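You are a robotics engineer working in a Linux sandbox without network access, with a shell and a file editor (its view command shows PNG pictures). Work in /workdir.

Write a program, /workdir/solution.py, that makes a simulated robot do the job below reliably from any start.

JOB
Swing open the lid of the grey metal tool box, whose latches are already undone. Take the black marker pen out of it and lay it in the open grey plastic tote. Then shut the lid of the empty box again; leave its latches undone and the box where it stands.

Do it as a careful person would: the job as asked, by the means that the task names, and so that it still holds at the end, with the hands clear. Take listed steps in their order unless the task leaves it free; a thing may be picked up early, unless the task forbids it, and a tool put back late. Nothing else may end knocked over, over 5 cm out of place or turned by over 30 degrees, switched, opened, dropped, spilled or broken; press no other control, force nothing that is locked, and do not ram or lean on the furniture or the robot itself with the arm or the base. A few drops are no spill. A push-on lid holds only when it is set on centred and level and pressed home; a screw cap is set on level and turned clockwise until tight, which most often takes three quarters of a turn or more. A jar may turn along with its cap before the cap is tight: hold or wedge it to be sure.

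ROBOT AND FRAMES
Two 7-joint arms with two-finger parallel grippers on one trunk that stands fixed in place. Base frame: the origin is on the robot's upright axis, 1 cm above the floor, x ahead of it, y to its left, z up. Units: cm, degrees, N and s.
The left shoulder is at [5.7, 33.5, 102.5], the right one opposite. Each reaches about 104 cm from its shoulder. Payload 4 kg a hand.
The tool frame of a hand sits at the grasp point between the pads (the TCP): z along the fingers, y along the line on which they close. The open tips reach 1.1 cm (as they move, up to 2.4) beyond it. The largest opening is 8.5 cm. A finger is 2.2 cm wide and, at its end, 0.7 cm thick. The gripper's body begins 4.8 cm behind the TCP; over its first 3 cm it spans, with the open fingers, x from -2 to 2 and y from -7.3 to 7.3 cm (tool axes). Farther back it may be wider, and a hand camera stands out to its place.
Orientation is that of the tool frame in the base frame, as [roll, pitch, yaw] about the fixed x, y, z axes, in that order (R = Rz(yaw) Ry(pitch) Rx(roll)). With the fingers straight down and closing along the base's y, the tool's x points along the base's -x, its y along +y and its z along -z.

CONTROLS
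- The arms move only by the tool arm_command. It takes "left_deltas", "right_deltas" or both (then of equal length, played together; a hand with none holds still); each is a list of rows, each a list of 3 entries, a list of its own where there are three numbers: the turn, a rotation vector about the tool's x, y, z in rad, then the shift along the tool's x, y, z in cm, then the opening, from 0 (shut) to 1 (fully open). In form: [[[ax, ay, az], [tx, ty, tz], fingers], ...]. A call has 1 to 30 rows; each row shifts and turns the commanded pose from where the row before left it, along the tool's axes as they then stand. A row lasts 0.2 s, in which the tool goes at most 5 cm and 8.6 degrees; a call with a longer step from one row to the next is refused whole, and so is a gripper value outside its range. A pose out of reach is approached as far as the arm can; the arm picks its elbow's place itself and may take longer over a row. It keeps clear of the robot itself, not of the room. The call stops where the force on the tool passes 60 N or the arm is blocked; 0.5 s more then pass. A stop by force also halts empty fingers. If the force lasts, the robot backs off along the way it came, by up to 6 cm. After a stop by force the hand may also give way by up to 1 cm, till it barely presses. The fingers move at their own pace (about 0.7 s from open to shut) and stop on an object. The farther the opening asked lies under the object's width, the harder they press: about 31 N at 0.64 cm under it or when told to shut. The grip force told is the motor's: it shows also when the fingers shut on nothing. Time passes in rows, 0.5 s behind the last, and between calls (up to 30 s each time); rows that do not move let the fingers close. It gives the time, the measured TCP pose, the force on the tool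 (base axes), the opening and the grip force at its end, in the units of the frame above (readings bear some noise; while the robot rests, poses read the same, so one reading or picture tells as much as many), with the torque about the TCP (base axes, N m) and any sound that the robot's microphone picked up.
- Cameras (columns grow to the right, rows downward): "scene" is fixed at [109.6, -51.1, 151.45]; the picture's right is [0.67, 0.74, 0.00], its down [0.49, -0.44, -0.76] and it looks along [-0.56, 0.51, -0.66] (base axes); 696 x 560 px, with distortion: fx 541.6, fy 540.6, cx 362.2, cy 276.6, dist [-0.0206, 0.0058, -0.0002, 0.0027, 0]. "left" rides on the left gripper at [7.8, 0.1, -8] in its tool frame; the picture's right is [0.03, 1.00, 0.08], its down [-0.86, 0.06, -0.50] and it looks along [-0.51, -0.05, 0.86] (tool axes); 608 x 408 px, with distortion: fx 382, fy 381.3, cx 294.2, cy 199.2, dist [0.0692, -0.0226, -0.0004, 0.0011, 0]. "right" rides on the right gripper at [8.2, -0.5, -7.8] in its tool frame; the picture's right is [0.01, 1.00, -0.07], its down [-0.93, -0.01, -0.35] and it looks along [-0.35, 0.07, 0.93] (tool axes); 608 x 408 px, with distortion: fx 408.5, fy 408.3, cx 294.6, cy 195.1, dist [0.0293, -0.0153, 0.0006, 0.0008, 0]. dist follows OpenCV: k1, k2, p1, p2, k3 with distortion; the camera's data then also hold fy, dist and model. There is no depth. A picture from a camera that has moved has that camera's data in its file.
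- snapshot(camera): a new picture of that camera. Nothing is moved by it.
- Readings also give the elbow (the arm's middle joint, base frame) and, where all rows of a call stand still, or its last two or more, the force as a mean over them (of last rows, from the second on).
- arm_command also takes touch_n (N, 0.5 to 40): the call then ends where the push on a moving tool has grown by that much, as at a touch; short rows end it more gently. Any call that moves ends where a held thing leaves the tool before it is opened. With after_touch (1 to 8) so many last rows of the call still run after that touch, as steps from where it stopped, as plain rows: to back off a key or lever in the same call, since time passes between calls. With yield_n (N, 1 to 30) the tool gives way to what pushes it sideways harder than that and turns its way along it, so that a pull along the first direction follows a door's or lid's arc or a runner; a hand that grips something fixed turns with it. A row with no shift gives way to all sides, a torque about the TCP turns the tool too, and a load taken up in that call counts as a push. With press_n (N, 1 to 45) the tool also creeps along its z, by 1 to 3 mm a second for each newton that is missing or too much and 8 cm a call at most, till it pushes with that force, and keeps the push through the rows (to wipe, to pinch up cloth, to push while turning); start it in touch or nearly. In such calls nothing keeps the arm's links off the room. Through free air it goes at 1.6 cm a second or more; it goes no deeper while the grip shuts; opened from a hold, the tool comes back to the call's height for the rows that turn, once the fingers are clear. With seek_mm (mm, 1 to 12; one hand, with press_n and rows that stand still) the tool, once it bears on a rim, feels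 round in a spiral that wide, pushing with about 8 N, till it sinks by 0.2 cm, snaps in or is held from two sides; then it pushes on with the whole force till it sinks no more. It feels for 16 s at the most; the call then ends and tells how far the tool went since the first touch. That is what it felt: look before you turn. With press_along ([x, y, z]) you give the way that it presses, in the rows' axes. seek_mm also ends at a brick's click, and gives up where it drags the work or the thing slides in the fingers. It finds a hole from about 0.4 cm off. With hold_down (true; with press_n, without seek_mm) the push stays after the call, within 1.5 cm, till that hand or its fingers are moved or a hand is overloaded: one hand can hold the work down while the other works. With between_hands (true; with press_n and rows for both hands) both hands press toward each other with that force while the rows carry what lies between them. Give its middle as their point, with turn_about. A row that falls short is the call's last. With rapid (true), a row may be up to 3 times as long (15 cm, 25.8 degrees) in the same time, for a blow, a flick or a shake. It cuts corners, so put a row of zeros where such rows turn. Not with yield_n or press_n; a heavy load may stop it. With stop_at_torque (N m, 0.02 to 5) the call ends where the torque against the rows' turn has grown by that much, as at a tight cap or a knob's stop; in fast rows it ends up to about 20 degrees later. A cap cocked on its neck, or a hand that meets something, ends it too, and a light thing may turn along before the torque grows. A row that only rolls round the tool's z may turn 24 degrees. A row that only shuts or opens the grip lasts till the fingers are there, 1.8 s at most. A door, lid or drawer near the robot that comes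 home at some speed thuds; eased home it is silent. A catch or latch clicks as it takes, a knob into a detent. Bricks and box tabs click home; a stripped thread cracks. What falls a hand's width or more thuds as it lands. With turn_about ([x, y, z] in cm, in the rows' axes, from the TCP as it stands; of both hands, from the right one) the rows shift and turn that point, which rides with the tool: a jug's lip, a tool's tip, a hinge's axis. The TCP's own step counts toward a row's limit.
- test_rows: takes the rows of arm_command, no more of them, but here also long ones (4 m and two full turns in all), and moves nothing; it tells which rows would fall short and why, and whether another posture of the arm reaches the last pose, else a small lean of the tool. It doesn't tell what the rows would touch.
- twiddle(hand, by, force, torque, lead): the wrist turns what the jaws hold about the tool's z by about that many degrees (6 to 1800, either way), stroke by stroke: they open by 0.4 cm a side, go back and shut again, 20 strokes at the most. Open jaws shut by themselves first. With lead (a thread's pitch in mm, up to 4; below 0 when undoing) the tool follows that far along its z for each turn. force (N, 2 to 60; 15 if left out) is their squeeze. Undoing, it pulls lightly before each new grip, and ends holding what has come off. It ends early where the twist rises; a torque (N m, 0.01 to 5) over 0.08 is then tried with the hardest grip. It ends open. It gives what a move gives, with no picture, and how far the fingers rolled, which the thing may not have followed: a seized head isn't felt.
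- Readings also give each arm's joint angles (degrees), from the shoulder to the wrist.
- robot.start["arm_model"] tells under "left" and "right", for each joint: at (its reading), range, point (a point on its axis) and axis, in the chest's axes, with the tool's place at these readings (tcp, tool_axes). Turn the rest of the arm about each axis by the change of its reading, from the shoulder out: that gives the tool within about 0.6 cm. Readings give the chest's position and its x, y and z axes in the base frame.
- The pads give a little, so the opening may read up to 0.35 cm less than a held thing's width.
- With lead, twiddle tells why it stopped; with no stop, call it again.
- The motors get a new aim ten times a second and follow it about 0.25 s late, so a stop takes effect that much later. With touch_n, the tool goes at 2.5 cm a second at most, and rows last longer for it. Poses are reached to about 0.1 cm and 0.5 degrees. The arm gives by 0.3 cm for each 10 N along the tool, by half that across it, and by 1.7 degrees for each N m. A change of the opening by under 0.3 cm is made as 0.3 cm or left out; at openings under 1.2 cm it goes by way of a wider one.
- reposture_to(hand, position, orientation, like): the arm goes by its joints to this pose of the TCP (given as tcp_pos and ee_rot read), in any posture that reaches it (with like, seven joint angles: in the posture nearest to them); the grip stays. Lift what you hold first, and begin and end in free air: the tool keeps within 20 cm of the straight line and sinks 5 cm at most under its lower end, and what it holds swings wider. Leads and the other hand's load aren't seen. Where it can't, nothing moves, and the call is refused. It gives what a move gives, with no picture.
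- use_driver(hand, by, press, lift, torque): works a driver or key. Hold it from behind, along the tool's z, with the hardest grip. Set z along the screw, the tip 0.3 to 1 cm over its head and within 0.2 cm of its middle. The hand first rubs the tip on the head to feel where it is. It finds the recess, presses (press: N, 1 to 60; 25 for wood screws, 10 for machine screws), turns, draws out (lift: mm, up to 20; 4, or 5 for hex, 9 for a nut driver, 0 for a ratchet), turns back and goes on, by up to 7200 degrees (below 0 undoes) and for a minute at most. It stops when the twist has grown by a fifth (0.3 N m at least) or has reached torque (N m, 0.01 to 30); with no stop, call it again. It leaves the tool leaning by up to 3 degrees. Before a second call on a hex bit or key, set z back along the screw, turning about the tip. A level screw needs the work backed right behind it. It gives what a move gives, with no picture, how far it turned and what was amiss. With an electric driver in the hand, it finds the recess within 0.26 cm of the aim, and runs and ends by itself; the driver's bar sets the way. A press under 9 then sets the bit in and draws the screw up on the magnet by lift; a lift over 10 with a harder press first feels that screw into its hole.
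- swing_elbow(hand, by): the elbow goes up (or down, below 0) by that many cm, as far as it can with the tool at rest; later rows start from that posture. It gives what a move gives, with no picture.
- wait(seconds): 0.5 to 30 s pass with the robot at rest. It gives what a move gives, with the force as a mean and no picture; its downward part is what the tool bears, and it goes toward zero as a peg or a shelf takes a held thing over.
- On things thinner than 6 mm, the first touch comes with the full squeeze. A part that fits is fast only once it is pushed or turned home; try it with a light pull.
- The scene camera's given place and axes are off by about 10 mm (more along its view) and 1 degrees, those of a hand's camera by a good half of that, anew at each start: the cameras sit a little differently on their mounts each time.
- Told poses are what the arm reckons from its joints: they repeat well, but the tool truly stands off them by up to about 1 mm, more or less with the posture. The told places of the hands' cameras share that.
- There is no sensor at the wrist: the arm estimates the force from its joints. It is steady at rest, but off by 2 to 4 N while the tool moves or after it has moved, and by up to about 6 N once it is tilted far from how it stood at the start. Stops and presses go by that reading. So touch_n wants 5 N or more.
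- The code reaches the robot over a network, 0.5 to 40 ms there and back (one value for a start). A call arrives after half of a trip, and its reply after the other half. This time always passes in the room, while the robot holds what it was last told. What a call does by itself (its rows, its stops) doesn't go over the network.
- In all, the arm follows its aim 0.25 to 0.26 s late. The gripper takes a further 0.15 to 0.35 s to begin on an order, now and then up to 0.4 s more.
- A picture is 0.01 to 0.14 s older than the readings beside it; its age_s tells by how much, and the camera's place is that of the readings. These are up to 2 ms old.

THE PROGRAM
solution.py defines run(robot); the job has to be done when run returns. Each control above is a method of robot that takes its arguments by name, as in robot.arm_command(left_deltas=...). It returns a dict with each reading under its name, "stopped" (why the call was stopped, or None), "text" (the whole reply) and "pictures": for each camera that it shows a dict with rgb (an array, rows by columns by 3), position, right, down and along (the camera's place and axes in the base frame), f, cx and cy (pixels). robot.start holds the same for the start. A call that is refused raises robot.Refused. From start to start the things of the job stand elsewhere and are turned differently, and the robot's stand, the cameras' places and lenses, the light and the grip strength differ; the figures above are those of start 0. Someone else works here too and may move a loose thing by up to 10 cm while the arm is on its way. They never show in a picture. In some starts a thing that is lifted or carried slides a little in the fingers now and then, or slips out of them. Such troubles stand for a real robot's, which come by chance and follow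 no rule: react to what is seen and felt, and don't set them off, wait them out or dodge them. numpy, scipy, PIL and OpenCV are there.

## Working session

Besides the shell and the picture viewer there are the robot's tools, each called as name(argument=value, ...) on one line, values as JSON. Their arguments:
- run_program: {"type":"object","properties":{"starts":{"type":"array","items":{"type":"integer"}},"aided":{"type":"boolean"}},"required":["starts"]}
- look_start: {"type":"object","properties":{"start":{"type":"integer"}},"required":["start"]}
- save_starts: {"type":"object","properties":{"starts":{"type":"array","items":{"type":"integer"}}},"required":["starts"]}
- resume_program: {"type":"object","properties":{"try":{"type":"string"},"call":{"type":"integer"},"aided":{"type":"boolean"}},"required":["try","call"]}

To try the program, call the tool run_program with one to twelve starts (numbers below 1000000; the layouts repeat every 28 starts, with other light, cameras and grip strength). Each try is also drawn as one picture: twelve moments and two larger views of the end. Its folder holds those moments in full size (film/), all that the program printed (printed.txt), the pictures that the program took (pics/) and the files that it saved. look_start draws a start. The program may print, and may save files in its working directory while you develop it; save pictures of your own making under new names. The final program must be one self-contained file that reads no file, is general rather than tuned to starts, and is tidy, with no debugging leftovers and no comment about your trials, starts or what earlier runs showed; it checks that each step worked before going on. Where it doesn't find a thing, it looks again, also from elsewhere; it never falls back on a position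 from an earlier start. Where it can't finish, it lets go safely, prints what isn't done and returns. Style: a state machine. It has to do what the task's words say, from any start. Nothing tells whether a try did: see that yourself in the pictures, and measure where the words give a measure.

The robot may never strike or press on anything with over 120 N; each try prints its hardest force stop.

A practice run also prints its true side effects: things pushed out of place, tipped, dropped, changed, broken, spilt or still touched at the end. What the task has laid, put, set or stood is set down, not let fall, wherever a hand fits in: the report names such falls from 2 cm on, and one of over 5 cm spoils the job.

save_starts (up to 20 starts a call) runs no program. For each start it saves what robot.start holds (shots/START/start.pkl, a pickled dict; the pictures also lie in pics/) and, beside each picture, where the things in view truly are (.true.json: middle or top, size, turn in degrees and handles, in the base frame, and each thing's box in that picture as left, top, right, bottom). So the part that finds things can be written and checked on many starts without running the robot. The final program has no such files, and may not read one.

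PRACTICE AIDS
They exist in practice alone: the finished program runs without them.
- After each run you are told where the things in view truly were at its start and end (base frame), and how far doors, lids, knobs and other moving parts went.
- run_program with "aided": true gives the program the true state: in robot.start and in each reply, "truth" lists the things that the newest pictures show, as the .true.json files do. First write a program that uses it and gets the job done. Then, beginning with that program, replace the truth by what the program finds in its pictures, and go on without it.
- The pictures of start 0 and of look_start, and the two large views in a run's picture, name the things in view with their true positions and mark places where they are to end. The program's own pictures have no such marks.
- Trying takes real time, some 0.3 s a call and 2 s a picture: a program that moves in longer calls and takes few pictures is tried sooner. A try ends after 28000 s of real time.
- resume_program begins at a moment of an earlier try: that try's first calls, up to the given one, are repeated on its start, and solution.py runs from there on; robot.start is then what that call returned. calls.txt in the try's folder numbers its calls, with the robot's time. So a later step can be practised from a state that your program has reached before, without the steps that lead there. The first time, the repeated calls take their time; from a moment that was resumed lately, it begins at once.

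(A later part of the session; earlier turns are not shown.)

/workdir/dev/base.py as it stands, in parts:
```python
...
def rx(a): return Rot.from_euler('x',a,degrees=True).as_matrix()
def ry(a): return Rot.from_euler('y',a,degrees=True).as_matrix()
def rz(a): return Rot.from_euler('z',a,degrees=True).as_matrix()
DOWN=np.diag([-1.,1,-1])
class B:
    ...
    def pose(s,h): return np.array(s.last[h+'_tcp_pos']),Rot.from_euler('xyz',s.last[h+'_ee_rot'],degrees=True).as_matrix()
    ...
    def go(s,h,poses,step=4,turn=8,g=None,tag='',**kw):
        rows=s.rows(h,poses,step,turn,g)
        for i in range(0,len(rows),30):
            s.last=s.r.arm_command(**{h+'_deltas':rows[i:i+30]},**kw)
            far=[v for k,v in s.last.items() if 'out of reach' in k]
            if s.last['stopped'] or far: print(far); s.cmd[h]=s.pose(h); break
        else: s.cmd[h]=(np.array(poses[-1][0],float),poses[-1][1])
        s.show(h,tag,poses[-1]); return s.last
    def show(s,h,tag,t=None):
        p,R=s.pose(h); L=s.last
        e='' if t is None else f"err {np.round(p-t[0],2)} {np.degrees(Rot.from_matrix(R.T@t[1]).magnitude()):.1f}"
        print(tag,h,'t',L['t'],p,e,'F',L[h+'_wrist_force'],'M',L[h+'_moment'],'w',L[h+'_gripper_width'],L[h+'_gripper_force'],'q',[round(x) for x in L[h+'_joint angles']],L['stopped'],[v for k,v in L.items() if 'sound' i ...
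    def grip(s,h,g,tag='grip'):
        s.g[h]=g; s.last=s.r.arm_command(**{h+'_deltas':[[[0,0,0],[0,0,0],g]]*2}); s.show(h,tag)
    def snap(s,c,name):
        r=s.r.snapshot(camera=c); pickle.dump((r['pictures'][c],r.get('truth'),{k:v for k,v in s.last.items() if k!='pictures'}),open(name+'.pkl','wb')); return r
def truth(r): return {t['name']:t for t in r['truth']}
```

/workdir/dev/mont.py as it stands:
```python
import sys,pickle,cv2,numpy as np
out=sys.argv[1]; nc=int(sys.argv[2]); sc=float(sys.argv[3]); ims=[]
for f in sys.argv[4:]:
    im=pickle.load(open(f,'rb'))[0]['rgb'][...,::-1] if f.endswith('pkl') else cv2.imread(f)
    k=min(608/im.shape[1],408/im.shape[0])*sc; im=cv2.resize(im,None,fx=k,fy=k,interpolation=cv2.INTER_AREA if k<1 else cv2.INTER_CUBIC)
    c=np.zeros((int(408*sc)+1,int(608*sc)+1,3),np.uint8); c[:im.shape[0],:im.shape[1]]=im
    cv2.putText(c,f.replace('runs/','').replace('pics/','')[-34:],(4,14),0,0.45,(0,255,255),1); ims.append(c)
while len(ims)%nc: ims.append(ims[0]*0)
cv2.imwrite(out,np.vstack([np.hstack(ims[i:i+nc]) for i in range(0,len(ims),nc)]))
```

```bash
cd /workdir/runs/004_start0; head -25 printed.txt | cut -c1-260; python3 ../../dev/mont.py ../../dev/v.png 3 1 l5.pkl l45.pkl l80.pkl l104.pkl s.pkl in.pkl
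```

```text
pre left t 2.3 [48.32 18.83 93.34] err [-0.01 -0.07 -0.02] 0.1 F [0.0, 0.0, -0.4] M [0.04, 0.06, 0.07] w 8.51 0.0 q [-13, 24, -48, 110, 37, 45, 125] None [] [-0.0]
at left t 3.2 [48.8  18.83 91.43] err [-0.05 -0.07 -0.  ] 0.1 F [-1.1, -1.7, 0.5] M [0.15, -0.25, 0.1] w 8.51 0.1 q [-12, 27, -46, 111, 40, 43, 123] None [] [-0.0]
grip left t 5.2 [48.8  18.84 91.43]  F [-1.3, -1.5, 0.5] M [-0.07, -0.24, -0.06] w 6.14 21.9 q [-12, 27, -46, 111, 40, 43, 123] None [] [-0.0]
a5 left t 6.6 [49.1  18.87 93.12] err [-0.07 -0.03 -0.14] 0.5 F [-2.0, -3.2, -5.2] M [0.63, -0.19, -0.01] w 6.14 21.6 q [-13, 25, -47, 110, 38, 45, 125] None [] [4.9]
   lid 4.8 [70.3, 18.9, 87.3]
a15 left t 7.9 [50.2  18.85 96.72] err [-0.07 -0.05 -0.06] 0.2 F [0.4, -2.4, -5.1] M [0.41, 0.02, 0.2] w 6.14 21.5 q [-15, 22, -49, 107, 36, 47, 128] None [] [15.5]
   lid 15.5 [70.3, 18.9, 87.3]
a30 left t 9.3 [ 53.02  18.88 101.49] err [-0.02 -0.02 -0.07] 0.2 F [2.6, -2.0, -5.2] M [0.01, 0.14, 0.06] w 6.14 21.4 q [-17, 20, -51, 101, 34, 51, 132] None [] [31.2]
   lid 31.2 [70.3, 18.9, 87.3]
a45 left t 10.6 [ 57.03  18.89 105.29] err [ 0.07 -0.01 -0.14] 0.2 F [2.4, -0.8, -7.2] M [-0.02, -0.22, -0.04] w 6.14 21.3 q [-16, 21, -50, 93, 36, 54, 134] None [] [46.9]
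   lid 46.9 [70.3, 18.9, 87.3]
a60 left t 12.0 [ 61.75  18.93 107.83] err [-0.    0.03 -0.31] 0.6 F [1.6, -1.2, -9.4] M [0.18, 0.07, -0.04] w 6.14 21.3 q [-13, 24, -49, 85, 38, 57, 136] None [] [62.2]
   lid 62.2 [70.2, 19.0, 87.3]
a70 left t 13.4 [ 65.27  18.98 108.93] err [-0.    0.08 -0.27] 0.3 F [2.6, 0.2, -11.7] M [0.25, 0.27, -0.03] w 6.14 21.5 q [-12, 27, -47, 80, 41, 56, 136] None [] [73.5]
   lid 73.5 [69.9, 19.0, 87.4]
a80 left t 14.9 [ 68.94  18.87 109.41] err [ 0.01 -0.03 -0.21] 0.7 F [-0.6, -1.4, -13.1] M [0.31, 0.13, 0.23] w 6.1 20.7 q [-9, 30, -46, 75, 44, 56, 137] None [] [84.6]
   lid 84.6 [69.8, 18.9, 87.6]
a90 left t 16.4 [ 72.57  18.86 109.1 ] err [-0.04 -0.04 -0.29] 0.2 F [-1.5, -1.1, -12.9] M [0.27, 0.1, 0.0] w 6.1 21.2 q [-7, 34, -43, 72, 47, 54, 137] None [] [93.5]
   lid 93.5 [70.1, 18.8, 87.4]
[]
a100 left t 18.4 [ 76.14  18.81 108.58] err [-0.05 -0.09  0.06] 0.3 F [1.7, -0.8, 0.1] M [0.28, 0.23, 0.09] w 5.44 0.0 q [-6, 37, -42, 69, 49, 51, 136] stopped in row 4 (left hand): the held thing left the tool; the commanded pose is now the measured one [] [1
   lid 105.0 [70.6, 18.8, 87.3]
a104 left t 19.7 [ 77.52  18.85 108.16] err [-0.06 -0.05  0.16] 0.2 F [-2.7, 0.0, 2.5] M [0.28, -0.12, 0.06] w 5.77 1.2 q [-5, 38, -41, 67, 50, 51, 137] None [] [105.0]
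   lid 105.0 [70.8, 18.8, 87.3]
grip left t 21.3 [ 77.6   18.94 107.97]  F [1.0, -1.3, -0.5] M [0.2, -0.02, 0.17] w 8.51 0.0 q [-5, 38, -41, 67, 50, 50, 137] None [] [105.0]
```

View /workdir/dev/v.png

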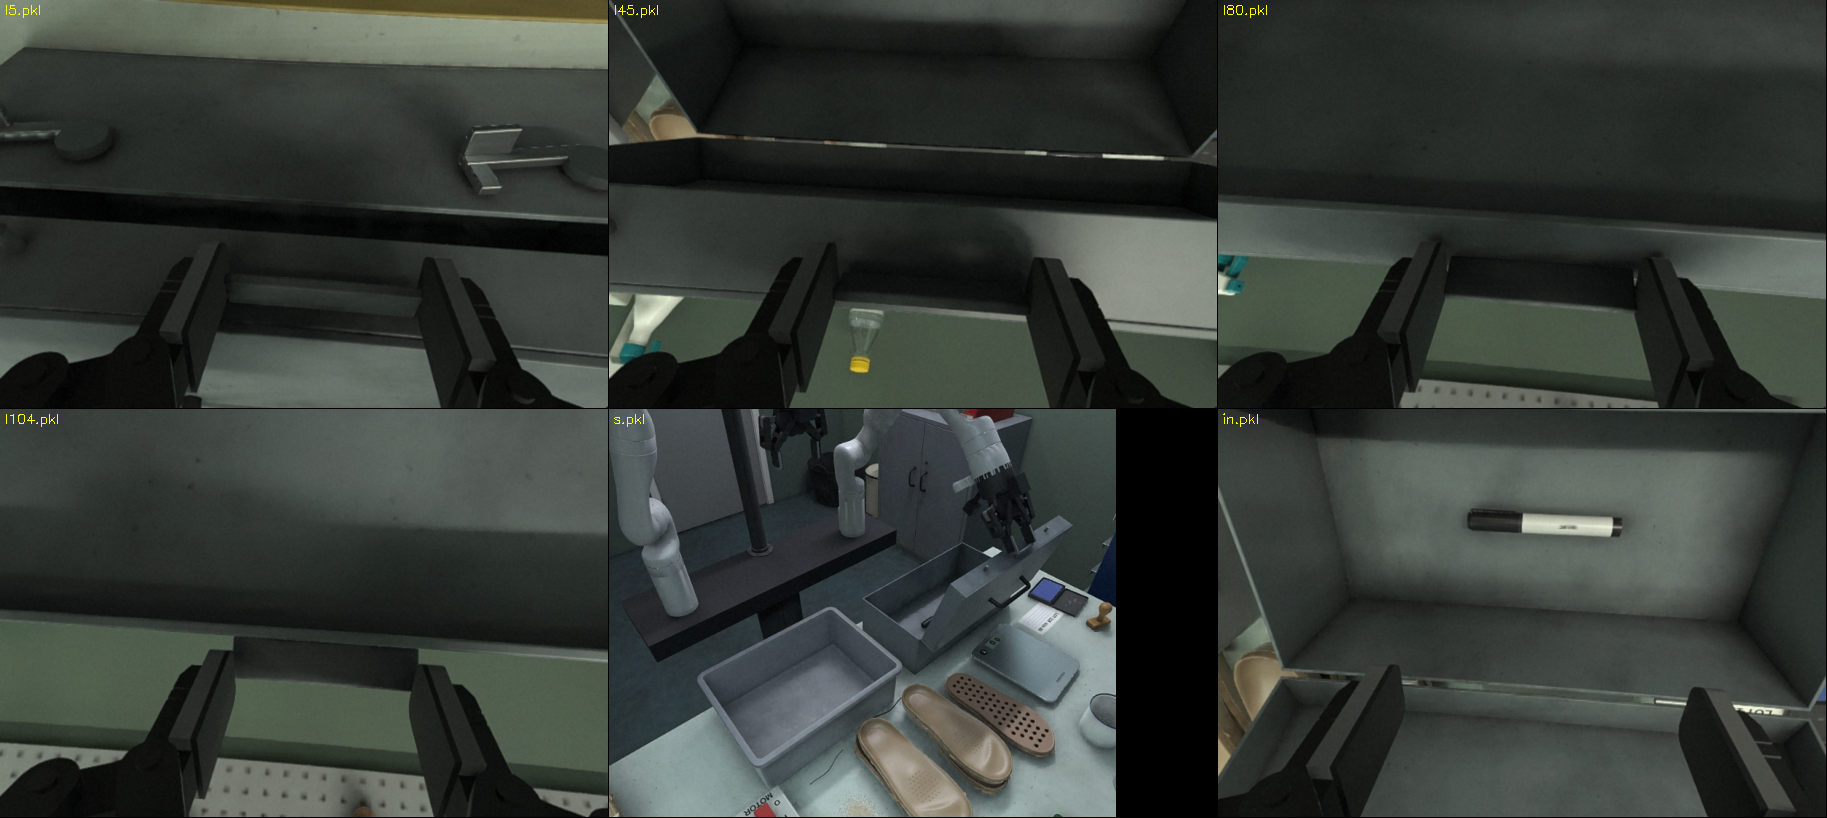

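```bash
cd /workdir; cat > dev/e3.py <<'E'
def run(robot):
    b=B(robot); T=truth(robot.start); L=T['tool box lid']
    piv=np.array(L['pivot']); h=np.array(L['handles'][0]); yaw=np.degrees(np.arctan2(-L['axis'][0],L['axis'][1])); Y=rz(yaw)
    sc=np.linalg.norm(np.array(T['left tool box latch']['pivot'])-T['right tool box latch']['pivot'])/22.5
    rel={73.8:62,70.6:68,65.7:74,68.3:80,70.2:86,66.1:50}[L['pivot'][0]]
    W=lambda v,a=0: piv+Y@ry(a)@np.array(v,float)
    tab=np.array([-19.8*sc-1.35+0.4,0,3.0*sc])
    def P(a,back=0):
        al=35-10*a/80
        R=Y@ry(-al)@DOWN
        return W(tab,a)-R[:,2]*(1.87-0.35+back)+R[:,0]*0.1,R
    b.go('left',[P(0,6),P(0,2)],tag='pre')
    b.go('left',[P(0)],step=1,tag='at'); b.snap('left','at')
    b.grip('left',0.5)
    a0=0
    for a in [15,30,45,rel]:
        b.go('left',[P(x) for x in np.linspace(a0,a,9)[1:]],tag=f'a{a}'); a0=a
    b.snap('left','held')
    b.grip('left',0.9)
    b.last=robot.wait(seconds=3); b.show('left','wait'); print(b.last['text'][-300:])
    b.snap('right','r'); print([t for t in b.last['truth'] if 'marker' in t['name']])
    print(' '*1500)
E
cat dev/base.py dev/e3.py > solution.py
```

```text
(no output)
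```

run_program(starts=[1,2,3,4,5,6], aided=true)

```text
start 1: the program ran to its end; ended at 19 s after 12 calls; force stops 0; side effects: none; picture: runs/005_start1/film.png
truly, at the start (base frame, cm): tool box lid middle [63.3, 21.6, 92.1], turned to -0.0 degrees (shut 0.0, open 105.0); grey tote middle [63.0, -22.5, 82.0], turned -92.0 degrees; left tool box latch middle [52.9, 31.2, 85.8], turned to 80.0 degrees (shut 0.0, open 80.0); right tool box latch middle [52.1, 7.7, 85.8], turned to 80.0 degrees (shut 0.0, open 80.0); tool box middle [63.6, 21.6, 82.3], turned 178.0 degrees
truly, at the end (base frame, cm): tool box lid middle [63.3, 21.6, 92.1], turned to -0.0 degrees (shut 0.0, open 105.0); grey tote middle [63.0, -22.5, 82.0], turned -92.0 degrees; left tool box latch middle [52.9, 31.2, 85.8], turned to 80.0 degrees (shut 0.0, open 80.0); tool box middle [63.6, 21.6, 82.3], turned 178.0 degrees; right tool box latch middle [52.1, 7.7, 85.8], turned to 80.0 degrees (shut 0.0, open 80.0); bench scale tare button middle [83.9, 18.3, 77.6], slid to -0.0 (shut 0.0, open 0.2); bench scale middle [88.9, 27.1, 76.6], turned -62.0 degrees; perforated left midsole middle [92.7, 9.4, 77.2], turned -86.0 degrees; lot ticket middle [83.2, 44.0, 75.7], turned -89.0 degrees
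truly, parts that move: tool box lid turns from 0 (shut) to 105 (open) degrees: -0 at the start, -0 to 61.9 on the way, -0 at the end; left tool box latch turns from 0 (shut) to 80 (open) degrees: 80 at the start, 80 to 80 on the way, 80 at the end; right tool box latch turns from 0 (shut) to 80 (open) degrees: 80 at the start, 80 to 80 on the way, 80 at the end; bench scale tare button slides from 0 (shut) to 2 (open) mm: -0 at the start, -0 to -0 on the way, -0 at the end
14, -0.63] w 6.39 40.6 q [3, 11, -18, 106, 21, 35, 148] None [] [29.8]
a45 left t 11.6 [ 59.8   21.64 107.61] err [-0.04  0.02  0.15] 0.3 F [-6.7, 2.5, 1.6] M [-0.46, -0.3, -0.6] w 6.39 40.7 q [1, 15, -19, 92, 18, 46, 155] None [] [45.0]
a62 left t 13.7 [ 65.57  21.45 110.79] err [-0.03  0.    0.22] 0.4 F [-4.1, 1.6, 2.3] M [0.09, -0.12, -0.21] w 6.39 40.6 q [1, 23, -19, 74, 17, 59, 159] None [] [61.9]
grip left t 15.1 [ 65.56  21.46 110.55]  F [-1.3, 2.0, 0.6] M [-0.1, -0.26, -0.18] w 7.69 0.0 q [1, 23, -19, 74, 17, 59, 159] None ['thud'] [-0.0]
wait left t 18.6 [ 65.56  21.46 110.54]  F [-1.3, 2.1, 0.4] M [-0.11, -0.28, -0.18] w 7.69 0.0 q [1, 23, -19, 74, 17, 59, 159] None [] [-0.0]
66, -0.17, -0.09]
right_moment: [0.08, -0.22, 0.12]
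right_gripper_width: 8.53
right_gripper_force: 0.1
right_joint angles: [41.6, 14.7, -0.3, 75.0, 0.1, 90.3, 138.1]
right_elbow: [14.4, -26.3, 143.21]
chest position: [0.0, 0.03, 102.49]
chest axes: [[1.0, 0.0, 0.0], [0.0, 1.0, 0.0], [0.0, 0.0, 1.0]]
[]

start 2: the program ran to its end; ended at 19 s after 12 calls; force stops 0; side effects: none; picture: runs/005_start2/film.png
truly, at the start (base frame, cm): tool box lid middle [60.3, 22.9, 92.9], turned to -0.0 degrees (shut 0.0, open 105.0); grey tote middle [58.4, -21.1, 83.0], turned -94.0 degrees; right tool box latch middle [48.7, 9.5, 86.7], turned to 80.0 degrees (shut 0.0, open 80.0); left tool box latch middle [50.3, 32.8, 86.7], turned to 80.0 degrees (shut 0.0, open 80.0)
truly, at the end (base frame, cm): tool box lid middle [60.3, 22.9, 92.9], turned to -0.0 degrees (shut 0.0, open 105.0); grey tote middle [58.4, -21.1, 83.0], turned -94.0 degrees; left tool box latch middle [50.3, 32.8, 86.7], turned to 80.0 degrees (shut 0.0, open 80.0); tool box middle [60.5, 22.9, 83.2], turned 176.0 degrees; right tool box latch middle [48.7, 9.6, 86.7], turned to 80.0 degrees (shut 0.0, open 80.0); bench scale tare button middle [80.5, 21.6, 78.6], slid to -0.0 (shut 0.0, open 0.2); bench scale middle [87.8, 28.7, 77.6], turned -78.0 degrees; perforated left midsole middle [87.5, 9.0, 78.2], turned -92.0 degrees; lot ticket middle [78.7, 44.2, 76.8], turned -86.0 degrees
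truly, parts that move: tool box lid turns from 0 (shut) to 105 (open) degrees: -0 at the start, -0 to 68.1 on the way, -0 at the end; right tool box latch turns from 0 (shut) to 80 (open) degrees: 80 at the start, 80 to 80 on the way, 80 at the end; left tool box latch turns from 0 (shut) to 80 (open) degrees: 80 at the start, 80 to 80 on the way, 80 at the end; bench scale tare button slides from 0 (shut) to 2 (open) mm: -0 at the start, -0 to -0 on the way, -0 at the end
0.17] w 6.36 36.3 q [-13, 7, -31, 110, 17, 34, 156] None [] [29.8]
a45 left t 11.9 [ 56.74  23.14 108.1 ] err [-0.11 -0.02  0.09] 0.3 F [-6.1, -3.1, 0.2] M [0.55, -0.49, 0.81] w 6.36 36.1 q [-12, 11, -31, 97, 16, 46, 159] None [] [44.9]
a68 left t 14.0 [ 64.65  22.59 111.9 ] err [-0.05 -0.02  0.17] 0.3 F [-4.9, -2.7, 3.4] M [0.23, -0.2, 0.12] w 6.36 35.3 q [-8, 23, -30, 74, 20, 61, 160] None [] [68.1]
grip left t 15.3 [ 64.65  22.63 111.74]  F [-2.0, -0.9, 1.1] M [0.23, -0.22, 0.07] w 7.72 0.1 q [-8, 23, -30, 74, 20, 61, 160] None ['thud'] [-0.0]
wait left t 18.8 [ 64.65  22.63 111.74]  F [-1.8, -0.8, 1.0] M [0.23, -0.22, 0.06] w 7.72 0.0 q [-8, 23, -30, 74, 20, 61, 160] None [] [-0.0]
91, 0.82, -0.42]
right_moment: [-0.11, 0.25, 0.03]
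right_gripper_width: 8.52
right_gripper_force: 0.0
right_joint angles: [38.8, 12.1, -1.0, 77.2, 0.1, 90.7, 140.2]
right_elbow: [13.18, -27.91, 143.58]
chest position: [0.0, 0.01, 102.5]
chest axes: [[1.0, 0.0, 0.0], [0.0, 1.0, 0.0], [0.0, 0.0, 1.0]]
[]

start 3: the program ran to its end; ended at 19 s after 12 calls; force stops 0; side effects: none; picture: runs/005_start3/film.png
truly, at the start (base frame, cm): tool box lid middle [56.0, 29.7, 90.7], turned to -0.0 degrees (shut 0.0, open 105.0); grey tote middle [60.5, -12.7, 81.7], turned -86.0 degrees; right tool box latch middle [47.4, 15.5, 84.8], turned to 80.0 degrees (shut 0.0, open 80.0); adjustable spanner middle [69.8, -16.9, 85.9], turned -147.0 degrees; left tool box latch middle [45.2, 37.3, 84.8], turned to 80.0 degrees (shut 0.0, open 80.0); black rubber string middle [72.3, 1.2, 75.5]
truly, at the end (base frame, cm): tool box lid middle [71.4, 31.2, 96.0], turned to 105.0 degrees (shut 0.0, open 105.0); marker pen middle [56.1, 29.7, 76.7], turned -84.0 degrees; grey tote middle [60.5, -12.7, 81.7], turned -86.0 degrees; tool box middle [56.2, 29.7, 81.5], turned -174.0 degrees; right tool box latch middle [47.3, 15.5, 84.8], turned to 80.0 degrees (shut 0.0, open 80.0); bench scale tare button middle [72.0, 35.3, 77.3], slid to -0.0 (shut 0.0, open 0.2); adjustable spanner middle [69.8, -16.9, 85.9], turned -147.0 degrees; bench scale middle [79.7, 41.9, 76.3], turned -82.0 degrees; lot ticket middle [73.6, 55.5, 75.4], turned -83.0 degrees; perforated left midsole middle [90.7, 24.0, 76.9], turned -92.0 degrees; untrimmed left sole middle [85.9, 7.4, 79.7], turned -83.0 degrees; black rubber string middle [72.3, 1.2, 75.5]
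truly, parts that move: tool box lid turns from 0 (shut) to 105 (open) degrees: -0 at the start, -0 to 105 on the way, 105 at the end; right tool box latch turns from 0 (shut) to 80 (open) degrees: 80 at the start, 80 to 80 on the way, 80 at the end; left tool box latch turns from 0 (shut) to 80 (open) degrees: 80 at the start, 80 to 80 on the way, 80 at the end; bench scale tare button slides from 0 (shut) to 2 (open) mm: -0 at the start, -0 to -0 on the way, -0 at the end
] M [-0.12, -0.35, -0.55] w 6.02 31.6 q [40, 0, 28, 122, 18, 29, 150] None [] [29.9]
a45 left t 12.2 [ 52.63  29.26 105.22] err [-0.07 -0.04  0.18] 0.4 F [-3.9, 0.3, 0.1] M [0.36, -0.16, 0.12] w 6.02 31.4 q [37, 4, 29, 110, 8, 38, 161] None [] [45.2]
a74 left t 14.3 [ 62.31  30.17 109.18] err [ 0.11 -0.08  0.21] 0.3 F [-0.1, -3.4, 2.5] M [0.76, 0.1, 0.2] w 6.02 31.5 q [23, 17, 25, 84, -5, 54, 176] None [] [74.7]
grip left t 15.7 [ 62.26  30.25 108.99]  F [1.0, -1.7, -0.8] M [0.4, 0.04, 0.0] w 7.65 0.0 q [23, 17, 25, 85, -5, 54, 176] None [] [105.0]
wait left t 19.2 [ 62.26  30.24 108.99]  F [1.0, -1.8, -0.8] M [0.4, 0.05, 0.01] w 7.65 0.0 q [23, 17, 25, 85, -5, 54, 176] None [] [105.0]
0.4, -0.52, -0.3]
right_moment: [0.0, 0.03, 0.02]
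right_gripper_width: 8.51
right_gripper_force: 0.1
right_joint angles: [23.5, 22.7, -15.3, 68.3, 5.9, 89.7, 142.2]
right_elbow: [20.9, -27.1, 141.41]
chest position: [-0.0, 0.02, 102.49]
chest axes: [[1.0, 0.0, 0.0], [0.0, 1.0, 0.0], [0.0, 0.0, 1.0]]
[]

start 4: the program ran to its end; ended at 21 s after 12 calls; force stops 0; side effects: none; picture: runs/005_start4/film.png
truly, at the start (base frame, cm): tool box lid middle [59.3, 22.8, 90.0], turned to -0.0 degrees (shut 0.0, open 105.0); grey tote middle [64.9, -19.0, 81.8], turned -83.0 degrees; left tool box latch middle [48.4, 28.8, 84.5], turned to 80.0 degrees (shut 0.0, open 80.0); right tool box latch middle [52.8, 8.7, 84.5], turned to 80.0 degrees (shut 0.0, open 80.0); tool box middle [59.5, 22.9, 81.5], turned -168.0 degrees
truly, at the end (base frame, cm): tool box lid middle [73.5, 25.9, 95.0], turned to 105.0 degrees (shut 0.0, open 105.0); marker pen middle [59.4, 22.9, 77.0], turned -78.0 degrees; grey tote middle [64.9, -19.0, 81.8], turned -83.0 degrees; tool box middle [59.5, 22.9, 81.5], turned -168.0 degrees; left tool box latch middle [48.4, 28.9, 84.5], turned to 80.0 degrees (shut 0.0, open 80.0); right tool box latch middle [52.7, 8.8, 84.5], turned to 80.0 degrees (shut 0.0, open 80.0); perforated left midsole middle [86.6, 14.5, 77.2], turned -74.0 degrees; bench scale middle [87.5, 34.7, 76.6], turned -92.0 degrees; lot ticket middle [68.7, 47.9, 75.7], turned -64.0 degrees; untrimmed left sole middle [89.3, 2.2, 80.0], turned -80.0 degrees; black rubber string middle [75.8, -4.6, 75.8]; untrimmed left sole middle [89.5, 2.5, 77.2], turned -85.0 degrees
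truly, parts that move: tool box lid turns from 0 (shut) to 105 (open) degrees: -0 at the start, -0 to 105 on the way, 105 at the end; left tool box latch turns from 0 (shut) to 80 (open) degrees: 80 at the start, 80 to 80 on the way, 80 at the end; right tool box latch turns from 0 (shut) to 80 (open) degrees: 80 at the start, 80 to 80 on the way, 80 at the end
-0.07, 0.31] w 5.61 26.2 q [10, 12, -18, 112, 39, 38, 114] None [] [30.3]
a45 left t 12.6 [ 56.16  22.25 103.74] err [0.   0.05 0.08] 0.4 F [-2.2, 1.2, -1.6] M [0.0, -0.12, -0.11] w 5.61 26.9 q [6, 14, -20, 101, 31, 45, 126] None [] [45.6]
a80 left t 14.7 [ 67.03  24.56 107.59] err [0.04 0.04 0.02] 0.4 F [-2.2, 0.7, -3.0] M [-0.11, -0.36, -0.23] w 5.61 26.3 q [1, 27, -21, 72, 25, 61, 143] None [] [80.9]
grip left t 17.1 [ 66.97  24.49 107.58]  F [-1.5, 1.6, -0.9] M [-0.09, -0.13, -0.01] w 7.69 0.1 q [1, 27, -21, 73, 25, 61, 142] None [] [105.0]
wait left t 20.6 [ 66.98  24.49 107.59]  F [-1.5, 1.6, -1.0] M [-0.08, -0.14, -0.01] w 7.69 0.2 q [1, 27, -21, 73, 25, 61, 142] None [] [105.0]
2, 0.08, -0.39]
right_moment: [0.04, 0.06, -0.08]
right_gripper_width: 8.53
right_gripper_force: 0.1
right_joint angles: [36.9, 12.9, -4.2, 72.6, 1.0, 94.6, 139.1]
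right_elbow: [13.79, -27.8, 143.51]
chest position: [-0.0, 0.01, 102.47]
chest axes: [[1.0, 0.0, 0.0], [0.0, 1.0, 0.0], [0.0, 0.0, 1.0]]
[]

start 5: the program ran to its end; ended at 19 s after 12 calls; force stops 0; side effects: none; picture: runs/005_start5/film.png
truly, at the start (base frame, cm): tool box lid middle [60.8, 21.1, 90.3], turned to -0.0 degrees (shut 0.0, open 105.0); grey tote middle [61.5, -21.9, 81.7], turned -91.0 degrees; left tool box latch middle [51.7, 29.9, 84.6], turned to 80.0 degrees (shut 0.0, open 80.0); right tool box latch middle [50.6, 8.9, 84.6], turned to 80.0 degrees (shut 0.0, open 80.0); tool box middle [61.1, 21.1, 81.5], turned 177.0 degrees
truly, at the end (base frame, cm): tool box lid middle [75.6, 20.3, 95.3], turned to 105.0 degrees (shut 0.0, open 105.0); marker pen middle [60.9, 21.0, 76.9], turned -93.0 degrees; grey tote middle [61.5, -21.9, 81.7], turned -91.0 degrees; tool box middle [61.0, 21.0, 81.5], turned 177.0 degrees; bench scale tare button middle [78.9, 19.2, 77.5], slid to -0.0 (shut 0.0, open 0.2); left tool box latch middle [51.6, 29.8, 84.6], turned to 80.0 degrees (shut 0.0, open 80.0); right tool box latch middle [50.6, 8.8, 84.6], turned to 80.0 degrees (shut 0.0, open 80.0); bench scale middle [87.2, 25.3, 76.5], turned -86.0 degrees; perforated left midsole middle [91.8, 8.1, 77.1], turned -86.0 degrees; lot ticket middle [81.0, 44.7, 75.7], turned -88.0 degrees; untrimmed left sole middle [88.6, -4.3, 79.9], turned -88.0 degrees; untrimmed left sole middle [88.9, -4.0, 77.1], turned -93.0 degrees; black rubber string middle [74.3, -9.2, 75.7]
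truly, parts that move: tool box lid turns from 0 (shut) to 105 (open) degrees: -0 at the start, -0 to 105 on the way, 105 at the end; left tool box latch turns from 0 (shut) to 80 (open) degrees: 80 at the start, 80 to 80 on the way, 80 at the end; right tool box latch turns from 0 (shut) to 80 (open) degrees: 80 at the start, 80 to 80 on the way, 80 at the end; bench scale tare button slides from 0 (shut) to 2 (open) mm: -0 at the start, -0 to -0 on the way, -0 at the end
.37] w 5.72 40.7 q [-24, 16, -52, 112, 42, 35, 129] None [] [30.0]
a45 left t 11.8 [ 57.56  21.21 104.21] err [-0.05 -0.02  0.09] 0.3 F [-4.8, 1.1, 2.9] M [-0.34, -0.09, -0.02] w 5.72 40.4 q [-24, 20, -54, 99, 38, 46, 137] None [] [45.4]
a86 left t 13.9 [ 70.92  20.5  108.09] err [-0.   -0.06  0.04] 0.3 F [-0.7, -2.5, 2.7] M [-0.12, 0.04, 0.29] w 5.72 40.4 q [-10, 39, -50, 61, 41, 70, 150] None [] [86.7]
grip left t 15.4 [ 70.91  20.64 108.04]  F [-0.5, -0.4, 1.7] M [-0.12, 0.01, 0.12] w 7.67 0.0 q [-10, 39, -49, 61, 41, 70, 149] None [] [105.0]
wait left t 18.9 [ 70.91  20.63 108.04]  F [-0.6, -0.5, 1.7] M [-0.12, 0.0, 0.12] w 7.67 0.0 q [-10, 39, -49, 61, 41, 70, 149] None [] [105.0]
-0.14, -0.32]
right_moment: [0.06, 0.04, -0.02]
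right_gripper_width: 8.53
right_gripper_force: 0.0
right_joint angles: [37.8, 13.7, -3.6, 67.4, 0.8, 99.0, 138.9]
right_elbow: [14.11, -27.41, 143.38]
chest position: [-0.01, -0.0, 102.47]
chest axes: [[1.0, 0.0, 0.0], [0.0, 1.0, 0.0], [0.0, 0.0, 1.0]]
[]

start 6: the program ran to its end; ended at 18 s after 12 calls; force stops 0; side effects: none; picture: runs/005_start6/film.png
truly, at the start (base frame, cm): tool box lid middle [55.7, 30.3, 92.6], turned to -0.0 degrees (shut 0.0, open 105.0); grey tote middle [61.2, -13.4, 82.4], turned -84.0 degrees; right tool box latch middle [46.5, 15.1, 86.3], turned to 80.0 degrees (shut 0.0, open 80.0); left tool box latch middle [44.1, 38.4, 86.3], turned to 80.0 degrees (shut 0.0, open 80.0); tool box middle [55.9, 30.3, 82.8], turned -174.0 degrees
truly, at the end (base frame, cm): tool box lid middle [55.7, 30.3, 92.6], turned to -0.0 degrees (shut 0.0, open 105.0); grey tote middle [61.2, -13.4, 82.4], turned -84.0 degrees; right tool box latch middle [46.5, 15.1, 86.3], turned to 80.0 degrees (shut 0.0, open 80.0); tool box middle [55.9, 30.3, 82.8], turned -174.0 degrees; bench scale tare button middle [73.3, 37.5, 78.2], slid to -0.0 (shut 0.0, open 0.2); bench scale middle [82.5, 41.9, 77.2], turned -97.0 degrees; perforated left midsole middle [85.2, 22.9, 77.8], turned -76.0 degrees
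truly, parts that move: tool box lid turns from 0 (shut) to 105 (open) degrees: -0 at the start, -0 to 49.8 on the way, -0 at the end; right tool box latch turns from 0 (shut) to 80 (open) degrees: 80 at the start, 80 to 80 on the way, 80 at the end; left tool box latch turns from 0 (shut) to 80 (open) degrees: 80 at the start, 80 to 80 on the way, 80 at the end; bench scale tare button slides from 0 (shut) to 2 (open) mm: -0 at the start, -0 to -0 on the way, -0 at the end
17, -0.16, 0.45] w 6.39 36.9 q [42, -3, 30, 120, 19, 35, 150] None [] [29.8]
a45 left t 11.4 [ 52.26  29.93 108.02] err [-0.04  0.02  0.19] 0.2 F [-6.5, 1.2, 0.2] M [0.22, -0.11, 0.43] w 6.39 37.0 q [40, 2, 33, 106, 8, 44, 163] None [] [45.0]
a50 left t 13.5 [ 53.8   30.1  109.07] err [-0.08  0.03  0.16] 0.3 F [-5.2, 0.2, 1.0] M [0.01, 0.0, -0.12] w 6.39 36.7 q [39, 4, 34, 102, 5, 46, 166] None [] [49.8]
grip left t 14.9 [ 53.88  30.1  108.92]  F [-1.4, -0.5, 1.7] M [-0.06, 0.15, -0.09] w 7.65 0.1 q [39, 4, 34, 102, 4, 46, 167] None ['thud'] [-0.0]
wait left t 18.4 [ 53.88  30.1  108.91]  F [-1.6, -0.2, 1.5] M [-0.1, 0.13, -0.12] w 7.65 0.1 q [39, 4, 34, 102, 4, 46, 167] None [] [-0.0]
6, 0.47, -0.29]
right_moment: [-0.05, -0.06, 0.04]
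right_gripper_width: 8.52
right_gripper_force: 0.0
right_joint angles: [44.5, 18.5, -0.5, 69.1, 0.2, 92.5, 135.0]
right_elbow: [15.9, -24.0, 142.39]
chest position: [0.01, 0.01, 102.47]
chest axes: [[1.0, 0.0, 0.0], [0.0, 1.0, 0.0], [0.0, 0.0, 1.0]]
[]
```

```bash
cd /workdir; python3 - <<'E'
import pickle,numpy as np
from scipy.spatial.transform import Rotation as Rot
A=[]
for s in range(40):
    st=pickle.load(open(f'shots/{s}/start.pkl','rb'))
    for h in['left','right']:
        p=st['pictures'][h];R=Rot.from_euler('xyz',st[h+'_ee_rot'],degrees=True).as_matrix()
        a=R.T@p['along'];r=R.T@p['right']
        A.append([*(R.T@(p['position']-st[h+'_tcp_pos'])),np.degrees(np.arctan2(-a[0],a[2])),np.degrees(a[1]),np.degrees(r[0]),p['f']])
A=np.array(A);print(A.min(0).round(1),A.max(0).round(1))
E
cat > dev/e4.py <<'E'
def unit(v): v=np.array(v,float); return v/np.linalg.norm(v)
def run(robot):
    b=B(robot); T=truth(robot.start); L=T['tool box lid']
    pickle.dump((robot.start['pictures']['left'],robot.start['truth'],{k:v for k,v in robot.start.items() if k!='pictures'}),open('v0.pkl','wb'))
    M={}
    for h in('left','right'):
        p=robot.start['pictures'][h]; q,R=b.pose(h); C=Rot.from_matrix(np.array([p['right'],p['down'],p['along']]).T).as_matrix()
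        M[h]=(R.T@(p['position']-q),R.T@C)
    def look(h,eye,at,side):
        z=unit(np.array(at)-eye); up=rz(side)@[1,0,0]; y=unit(-up+z*(up@z)); C=np.array([np.cross(y,z),y,z]).T
        R=C@M[h][1].T; return eye-R@M[h][0],R
    def snap(n,c='left'):
        r=b.snap(c,n); t=truth(r)
        for k in t:
            if k in T and k!='tool box lid' and np.linalg.norm(np.array(t[k]['centre'])-T[k]['centre'])>0.25: print('   MOVED',n,k,T[k]['centre'],t[k]['centre'],t[k].get('yaw'),t[k].get('tilt'))
        T.update(t); print('   ',n,'lid',T['tool box lid']['now'],T['tool box lid']['pivot'])
    FL=rz(180)@DOWN
    b.go('right',[([38,-52,118],rz(35)@DOWN)],tag='park'); snap('r1','right')
    b.go('left',[([45,24,122],rz(90)@DOWN),look('left',[56,22,135],[58,22,90],0)],tag='v1'); snap('v1')
    b.go('left',[look('left',[55,-6,128],[61,-18,80],-25)],tag='t1'); snap('t1')
    def frame():
        L=T['tool box lid']; piv=np.array(L['pivot']); yaw=np.degrees(np.arctan2(-L['axis'][0],L['axis'][1])); return piv,yaw,rz(yaw)
    piv,yaw,Y=frame()
    sc=np.linalg.norm(np.array(T['left tool box latch']['pivot'])-T['right tool box latch']['pivot'])/22.5
    W=lambda v,a=0: piv+Y@ry(a)@np.array(v,float)
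    b.go('left',[look('left',W([-20,-10,36]),W([-12,2,4]),yaw-80)],tag='v2'); snap('v2')
    b.go('left',[look('left',W([-26,0,34]),W([-17,0,4]),yaw)],tag='v3'); snap('v3')
    tab=np.array([-21.15*sc+0.38,0,3.0*sc])
    sh=np.array([5.7,33.5,102.5])
    a1=next(a for a in range(18,60) if np.linalg.norm(W(tab,105)-32.5*(Y@ry(-a)@FL)[:,2]-sh)<70.5)
    def P(a,back=0):
        al=37+(a1-37)*a/105
        R=Y@ry(-al)@FL
        return W(tab,a)-R[:,2]*(1.87-0.35+back),R
    b.go('left',[P(0,5)],tag='pre'); snap('v4'); piv,yaw,Y=frame()
    b.go('left',[P(0)],step=1.3,tag='at'); snap('v5')
    b.grip('left',0.6); snap('h0')
    b.go('left',[P(x) for x in np.linspace(0,104.5,31)[1:]],tag=f'open {a1}'); snap('h1')
    b.grip('left',1)
    b.go('left',[P(104.5,5)],tag='off'); snap('o1')
    b.go('left',[look('left',W([-10,0,40]),W([-10,0,-12]),yaw)],tag='o2'); snap('o2')
    def G(c,yw,up=0,tilt=20):
        R=rz(yw)@rx(-tilt)@rz(90)@DOWN
        return np.array(c)-R[:,2]*2.0+[0,0,up],R
    m=T['marker pen']; my=lambda m:(m['yaw']+180)%180-90
    b.go('left',[G(m['centre'],my(m),20)],g=0.5,tag='m1'); snap('m1'); m=T['marker pen']
    b.go('left',[G(m['centre'],my(m),6)],tag='m2'); snap('m2'); m=T['marker pen']
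    b.go('left',[G(m['centre'],my(m),4),G(m['centre'],my(m),0)],step=1.5,tag='m3'); snap('m3')
    b.grip('left',0); snap('m4')
    b.go('left',[G(m['centre'],my(m),16)],tag='lift'); snap('m5')
    t=T['grey tote']; ty=my(t); c=np.array(t['centre'])+rz(ty)@[-1.5,3,0]; c[2]=t['foot_top_z'][0]+1.4
    p,R=G(c,ty+15,16); R=rz(ty+15)@ry(-10)@rz(-ty-15)@R
    b.go('left',[(p,R)],tag='carry'); snap('m6'); snap('r2','right'); snap('s2','scene')
    b.go('left',[(p-[0,0,14],R)],tag='down')
    b.go('left',[(p-[0,0,17],R)],tag='touch',step=0.4,touch_n=6); snap('m7')
    b.grip('left',0.45)
    b.go('left',[(p+[0,0,4],R)],tag='up'); snap('m8')
    tc=np.array(t['centre'])
    b.go('left',[look('left',tc+[-4,6,38],tc+[-2,0,0],ty-15)],g=1,tag='t2'); snap('t2')
    b.go('left',[look('left',W([-10,0,40]),W([-10,0,-12]),yaw)],tag='o3'); snap('o3'); piv,yaw,Y=frame()
    b.go('left',[P(105,5)],tag='pre'); snap('o4'); piv,yaw,Y=frame()
    b.go('left',[P(105)],step=1.3,tag='at'); snap('o5')
    b.grip('left',0.6); snap('h2')
    b.go('left',[P(x) for x in np.linspace(105,0.3,31)[1:]],tag='shut'); snap('h3')
    b.grip('left',1)
    b.go('left',[P(0,6),look('left',W([-26,0,34]),W([-17,0,4]),yaw)],tag='end'); snap('e1')
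    print(' '*1500)
E
cat dev/base.py dev/e4.py > solution.py
```

```text
[  7.3  -0.6  -8.2  20.7  -3.9  -6.4 317.1] [  8.8   0.8  -6.5  30.5   3.9   6.1 417.9]
```

run_program(starts=[7,9,10], aided=true)

```text
start 7: the program ran to its end; ended at 75 s after 58 calls; force stops 0; side effects: none; picture: runs/006_start7/film.png
truly, at the start (base frame, cm): tool box lid middle [64.5, 14.5, 92.6], turned to -0.0 degrees (shut 0.0, open 105.0); grey tote middle [60.8, -29.1, 83.0], turned -96.0 degrees; left tool box latch middle [54.6, 24.0, 86.5], turned to 80.0 degrees (shut 0.0, open 80.0); right tool box latch middle [53.4, 1.2, 86.5], turned to 80.0 degrees (shut 0.0, open 80.0); tool box middle [64.8, 14.5, 83.1], turned 177.0 degrees; adjustable spanner middle [69.4, -35.4, 87.1], turned -160.0 degrees
truly, at the end (base frame, cm): tool box lid middle [64.2, 14.5, 92.6], turned to -0.0 degrees (shut 0.0, open 105.0); marker pen middle [59.7, -26.1, 78.1], turned -81.0 degrees; grey tote middle [60.7, -29.0, 83.0], turned -96.0 degrees; left tool box latch middle [54.2, 24.0, 86.5], turned to 80.0 degrees (shut 0.0, open 80.0); right tool box latch middle [53.2, 1.2, 86.5], turned to 80.0 degrees (shut 0.0, open 80.0); tool box middle [64.5, 14.5, 83.1], turned 177.0 degrees; untrimmed left sole middle [55.4, -71.7, 86.6], turned -90.0 degrees; adjustable spanner middle [69.4, -35.3, 87.2], turned -134.0 degrees
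truly, parts that move: tool box lid turns from 0 (shut) to 105 (open) degrees: -0 at the start, -0 to 105 on the way, -0 at the end; left tool box latch turns from 0 (shut) to 80 (open) degrees: 80 at the start, 80 to 80 on the way, 80 at the end; right tool box latch turns from 0 (shut) to 80 (open) degrees: 80 at the start, 80 to 80 on the way, 80 at the end; bench scale tare button slides from 0 (shut) to 2 (open) mm: -0 at the start, -0 to -0 on the way, -0 at the end; motor switch turns from 8 (shut) to -8 (open) degrees: 8 at the start, 8 to 8 on the way, 8 at the end; lamp switch turns from 8 (shut) to -8 (open) degrees: -8 at the start, -8 to -8 on the way, -8 at the end; reset key slides from 0 (shut) to 3 (open) mm: -0 at the start, -0 to -0 on the way, -0 at the end
0.07, -0.11] w 8.53 0.1 q [7, 49, -37, 38, 43, 67, -28] None [] [105.0]
   MOVED o5 untrimmed left sole [89.4, -14.0, 81.0] [55.4, -71.7, 86.6] -90.0 2
    o5 lid 105.0 [74.6, 13.9, 89.2]
grip left t 64.9 [ 82.05  13.57 109.92]  F [0.1, -0.5, 1.2] M [-0.38, 0.19, -0.18] w 6.25 41.3 q [7, 49, -37, 38, 43, 67, -28] None [] [105.0]
    h2 lid 105.0 [74.6, 14.0, 89.2]
shut left t 71.5 [52.52 14.99 93.65] err [-0.13 -0.01  0.08] 0.3 F [0.5, 3.1, -3.5] M [-0.8, -0.4, -0.03] w 6.25 41.7 q [11, 20, -25, 122, 78, 26, -99] None ['thud'] [0.4]
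   MOVED h3 left tool box latch [54.5, 24.0, 86.5] [54.2, 24.0, 86.5] None None
    h3 lid 0.3 [74.4, 14.1, 89.2]
grip left t 72.8 [52.53 15.   93.51]  F [-0.5, 1.2, -0.9] M [-0.4, -0.04, 0.08] w 8.47 0.0 q [11, 20, -25, 122, 79, 26, -100] None [] [-0.0]
end left t 74.6 [ 47.81  14.24 112.15] err [-0.11 -0.03  0.01] 0.4 F [-0.6, 0.7, -0.9] M [-0.43, -0.11, -0.13] w 8.47 0.0 q [0, -4, -33, 111, 25, 37, -48] None [] [-0.0]
    e1 lid -0.0 [74.4, 14.1, 89.2]

start 9: the program ran to its end; ended at 71 s after 58 calls; force stops 0; side effects: none; picture: runs/006_start9/film.png
truly, at the start (base frame, cm): tool box lid middle [66.0, 15.7, 92.3], turned to -0.0 degrees (shut 0.0, open 105.0); grey tote middle [60.7, -25.0, 83.0], turned -98.0 degrees; right tool box latch middle [53.9, 4.0, 86.4], turned to 80.0 degrees (shut 0.0, open 80.0); left tool box latch middle [57.4, 25.9, 86.4], turned to 80.0 degrees (shut 0.0, open 80.0)
truly, at the end (base frame, cm): tool box lid middle [65.7, 15.5, 92.3], turned to -0.0 degrees (shut 0.0, open 105.0); marker pen middle [59.4, -21.7, 78.1], turned -83.0 degrees; grey tote middle [60.7, -25.0, 83.0], turned -98.0 degrees; left tool box latch middle [57.0, 25.6, 86.4], turned to 80.0 degrees (shut 0.0, open 80.0); right tool box latch middle [53.8, 3.7, 86.4], turned to 80.0 degrees (shut 0.0, open 80.0); tool box middle [66.0, 15.4, 83.1], turned 172.0 degrees
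truly, parts that move: tool box lid turns from 0 (shut) to 105 (open) degrees: -0 at the start, -0 to 105 on the way, -0 at the end; right tool box latch turns from 0 (shut) to 80 (open) degrees: 80 at the start, 80 to 80 on the way, 80 at the end; left tool box latch turns from 0 (shut) to 80 (open) degrees: 80 at the start, 80 to 80 on the way, 80 at the end; bench scale tare button slides from 0 (shut) to 2 (open) mm: -0 at the start, -0 to -0 on the way, -0 at the end; motor switch turns from 8 (shut) to -8 (open) degrees: 8 at the start, 8 to 8 on the way, 8 at the end; lamp switch turns from 8 (shut) to -8 (open) degrees: -8 at the start, -8 to -8 on the way, -8 at the end
3.0, 78.3] -99.0 0
    o5 lid 105.0 [75.7, 14.1, 89.0]
grip left t 61.3 [ 82.73  13.25 109.28]  F [2.5, 1.1, 0.1] M [0.17, -0.23, 0.55] w 6.05 30.2 q [16, 46, -2, 38, 7, 61, -10] None [] [105.0]
    h2 lid 105.0 [75.7, 14.1, 89.0]
shut left t 67.8 [54.39 17.34 93.13] err [-0.18  0.04 -0.15] 0.5 F [5.2, 1.6, -2.4] M [-0.2, 0.02, -0.24] w 6.05 30.2 q [40, 18, 22, 124, 34, 3, -48] None ['thud'] [-0.0]
   MOVED h3 left tool box latch [57.3, 25.9, 86.4] [57.0, 25.6, 86.4] None None
   MOVED h3 right tool box latch [53.9, 4.0, 86.4] [53.8, 3.7, 86.4] None None
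   MOVED h3 tool box [66.2, 15.6, 83.1] [66.0, 15.4, 83.1] 172.0 0
    h3 lid -0.0 [75.5, 14.0, 89.0]
grip left t 69.3 [54.33 17.36 93.16]  F [1.9, 1.2, -0.1] M [0.0, 0.27, 0.08] w 8.51 0.0 q [40, 18, 21, 124, 34, 3, -48] None [] [-0.0]
end left t 71.2 [ 48.29  18.4  111.45] err [-0.34  0.03 -0.13] 0.5 F [0.9, 1.4, -0.2] M [0.13, 0.12, 0.08] w 8.51 0.1 q [45, -6, 12, 113, 32, 40, -45] None [] [-0.0]
    e1 lid -0.0 [75.5, 14.0, 89.0]

start 10: the program ran to its end; ended at 77 s after 58 calls; force stops 0; side effects: none; picture: runs/006_start10/film.png
truly, at the start (base frame, cm): tool box lid middle [56.4, 29.3, 92.1], turned to -0.0 degrees (shut 0.0, open 105.0); grey tote middle [62.6, -14.3, 82.0], turned -83.0 degrees; right tool box latch middle [47.5, 14.0, 85.8], turned to 80.0 degrees (shut 0.0, open 80.0); left tool box latch middle [44.8, 37.3, 85.8], turned to 80.0 degrees (shut 0.0, open 80.0)
truly, at the end (base frame, cm): tool box lid middle [56.3, 29.2, 92.1], turned to -0.0 degrees (shut 0.0, open 105.0); marker pen middle [60.8, -11.4, 77.1], turned -68.0 degrees; grey tote middle [62.6, -14.3, 82.0], turned -83.0 degrees; left tool box latch middle [44.6, 37.1, 85.8], turned to 80.0 degrees (shut 0.0, open 80.0); right tool box latch middle [47.4, 13.9, 85.8], turned to 80.0 degrees (shut 0.0, open 80.0); tool box middle [56.5, 29.2, 82.4], turned -173.0 degrees
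truly, parts that move: tool box lid turns from 0 (shut) to 105 (open) degrees: -0 at the start, -0 to 105 on the way, -0 at the end; right tool box latch turns from 0 (shut) to 80 (open) degrees: 80 at the start, 80 to 80 on the way, 80 at the end; left tool box latch turns from 0 (shut) to 80 (open) degrees: 80 at the start, 80 to 80 on the way, 80 at the end; bench scale tare button slides from 0 (shut) to 2 (open) mm: -0 at the start, -0 to -0 on the way, -0 at the end; motor switch turns from 8 (shut) to -8 (open) degrees: 8 at the start, 8 to 8 on the way, 8 at the end; lamp switch turns from 8 (shut) to -8 (open) degrees: -8 at the start, -8 to -8 on the way, -8 at the end; reset key slides from 0 (shut) to 3 (open) mm: -0 at the start, -0 to -0 on the way, -0 at the end
] None [] [105.0]
    o4 lid 105.0 [66.6, 30.4, 88.6]
at left t 64.0 [ 74.58  31.42 110.18] err [-0.12  0.04  0.01] 0.3 F [0.1, -2.9, 0.9] M [0.39, 0.08, 0.18] w 8.53 0.2 q [-162, -50, -112, 36, -52, 92, 10] None [] [105.0]
    o5 lid 105.0 [66.6, 30.4, 88.6]
grip left t 65.5 [ 74.58  31.39 110.2 ]  F [0.7, -4.0, 1.5] M [0.36, 0.17, 0.23] w 6.37 36.3 q [-162, -50, -112, 36, -52, 92, 10] None [] [105.0]
    h2 lid 105.0 [66.6, 30.4, 88.6]
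shut left t 72.3 [44.21 27.77 93.17] err [0.01 0.09 0.11] 0.2 F [3.4, -2.4, -3.0] M [0.04, -0.11, 0.55] w 6.37 36.4 q [-111, -11, -120, 140, -53, -2, 35] None [] [1.0]
    h3 lid 1.0 [66.6, 30.4, 88.6]
grip left t 73.8 [44.12 27.73 93.04]  F [0.4, -2.0, 1.5] M [0.38, 0.27, 0.26] w 8.53 0.1 q [-113, -11, -122, 141, -53, -3, 34] None ['thud'] [-0.0]
end left t 77.1 [ 39.52  27.81 110.91] err [-0.08  0.08 -0.06] 0.2 F [1.3, -2.5, -0.6] M [0.12, -0.08, -0.01] w 8.53 0.1 q [-56, -38, -38, 123, -35, 50, 22] None [] [-0.0]
    e1 lid -0.0 [66.6, 30.4, 88.6]
```

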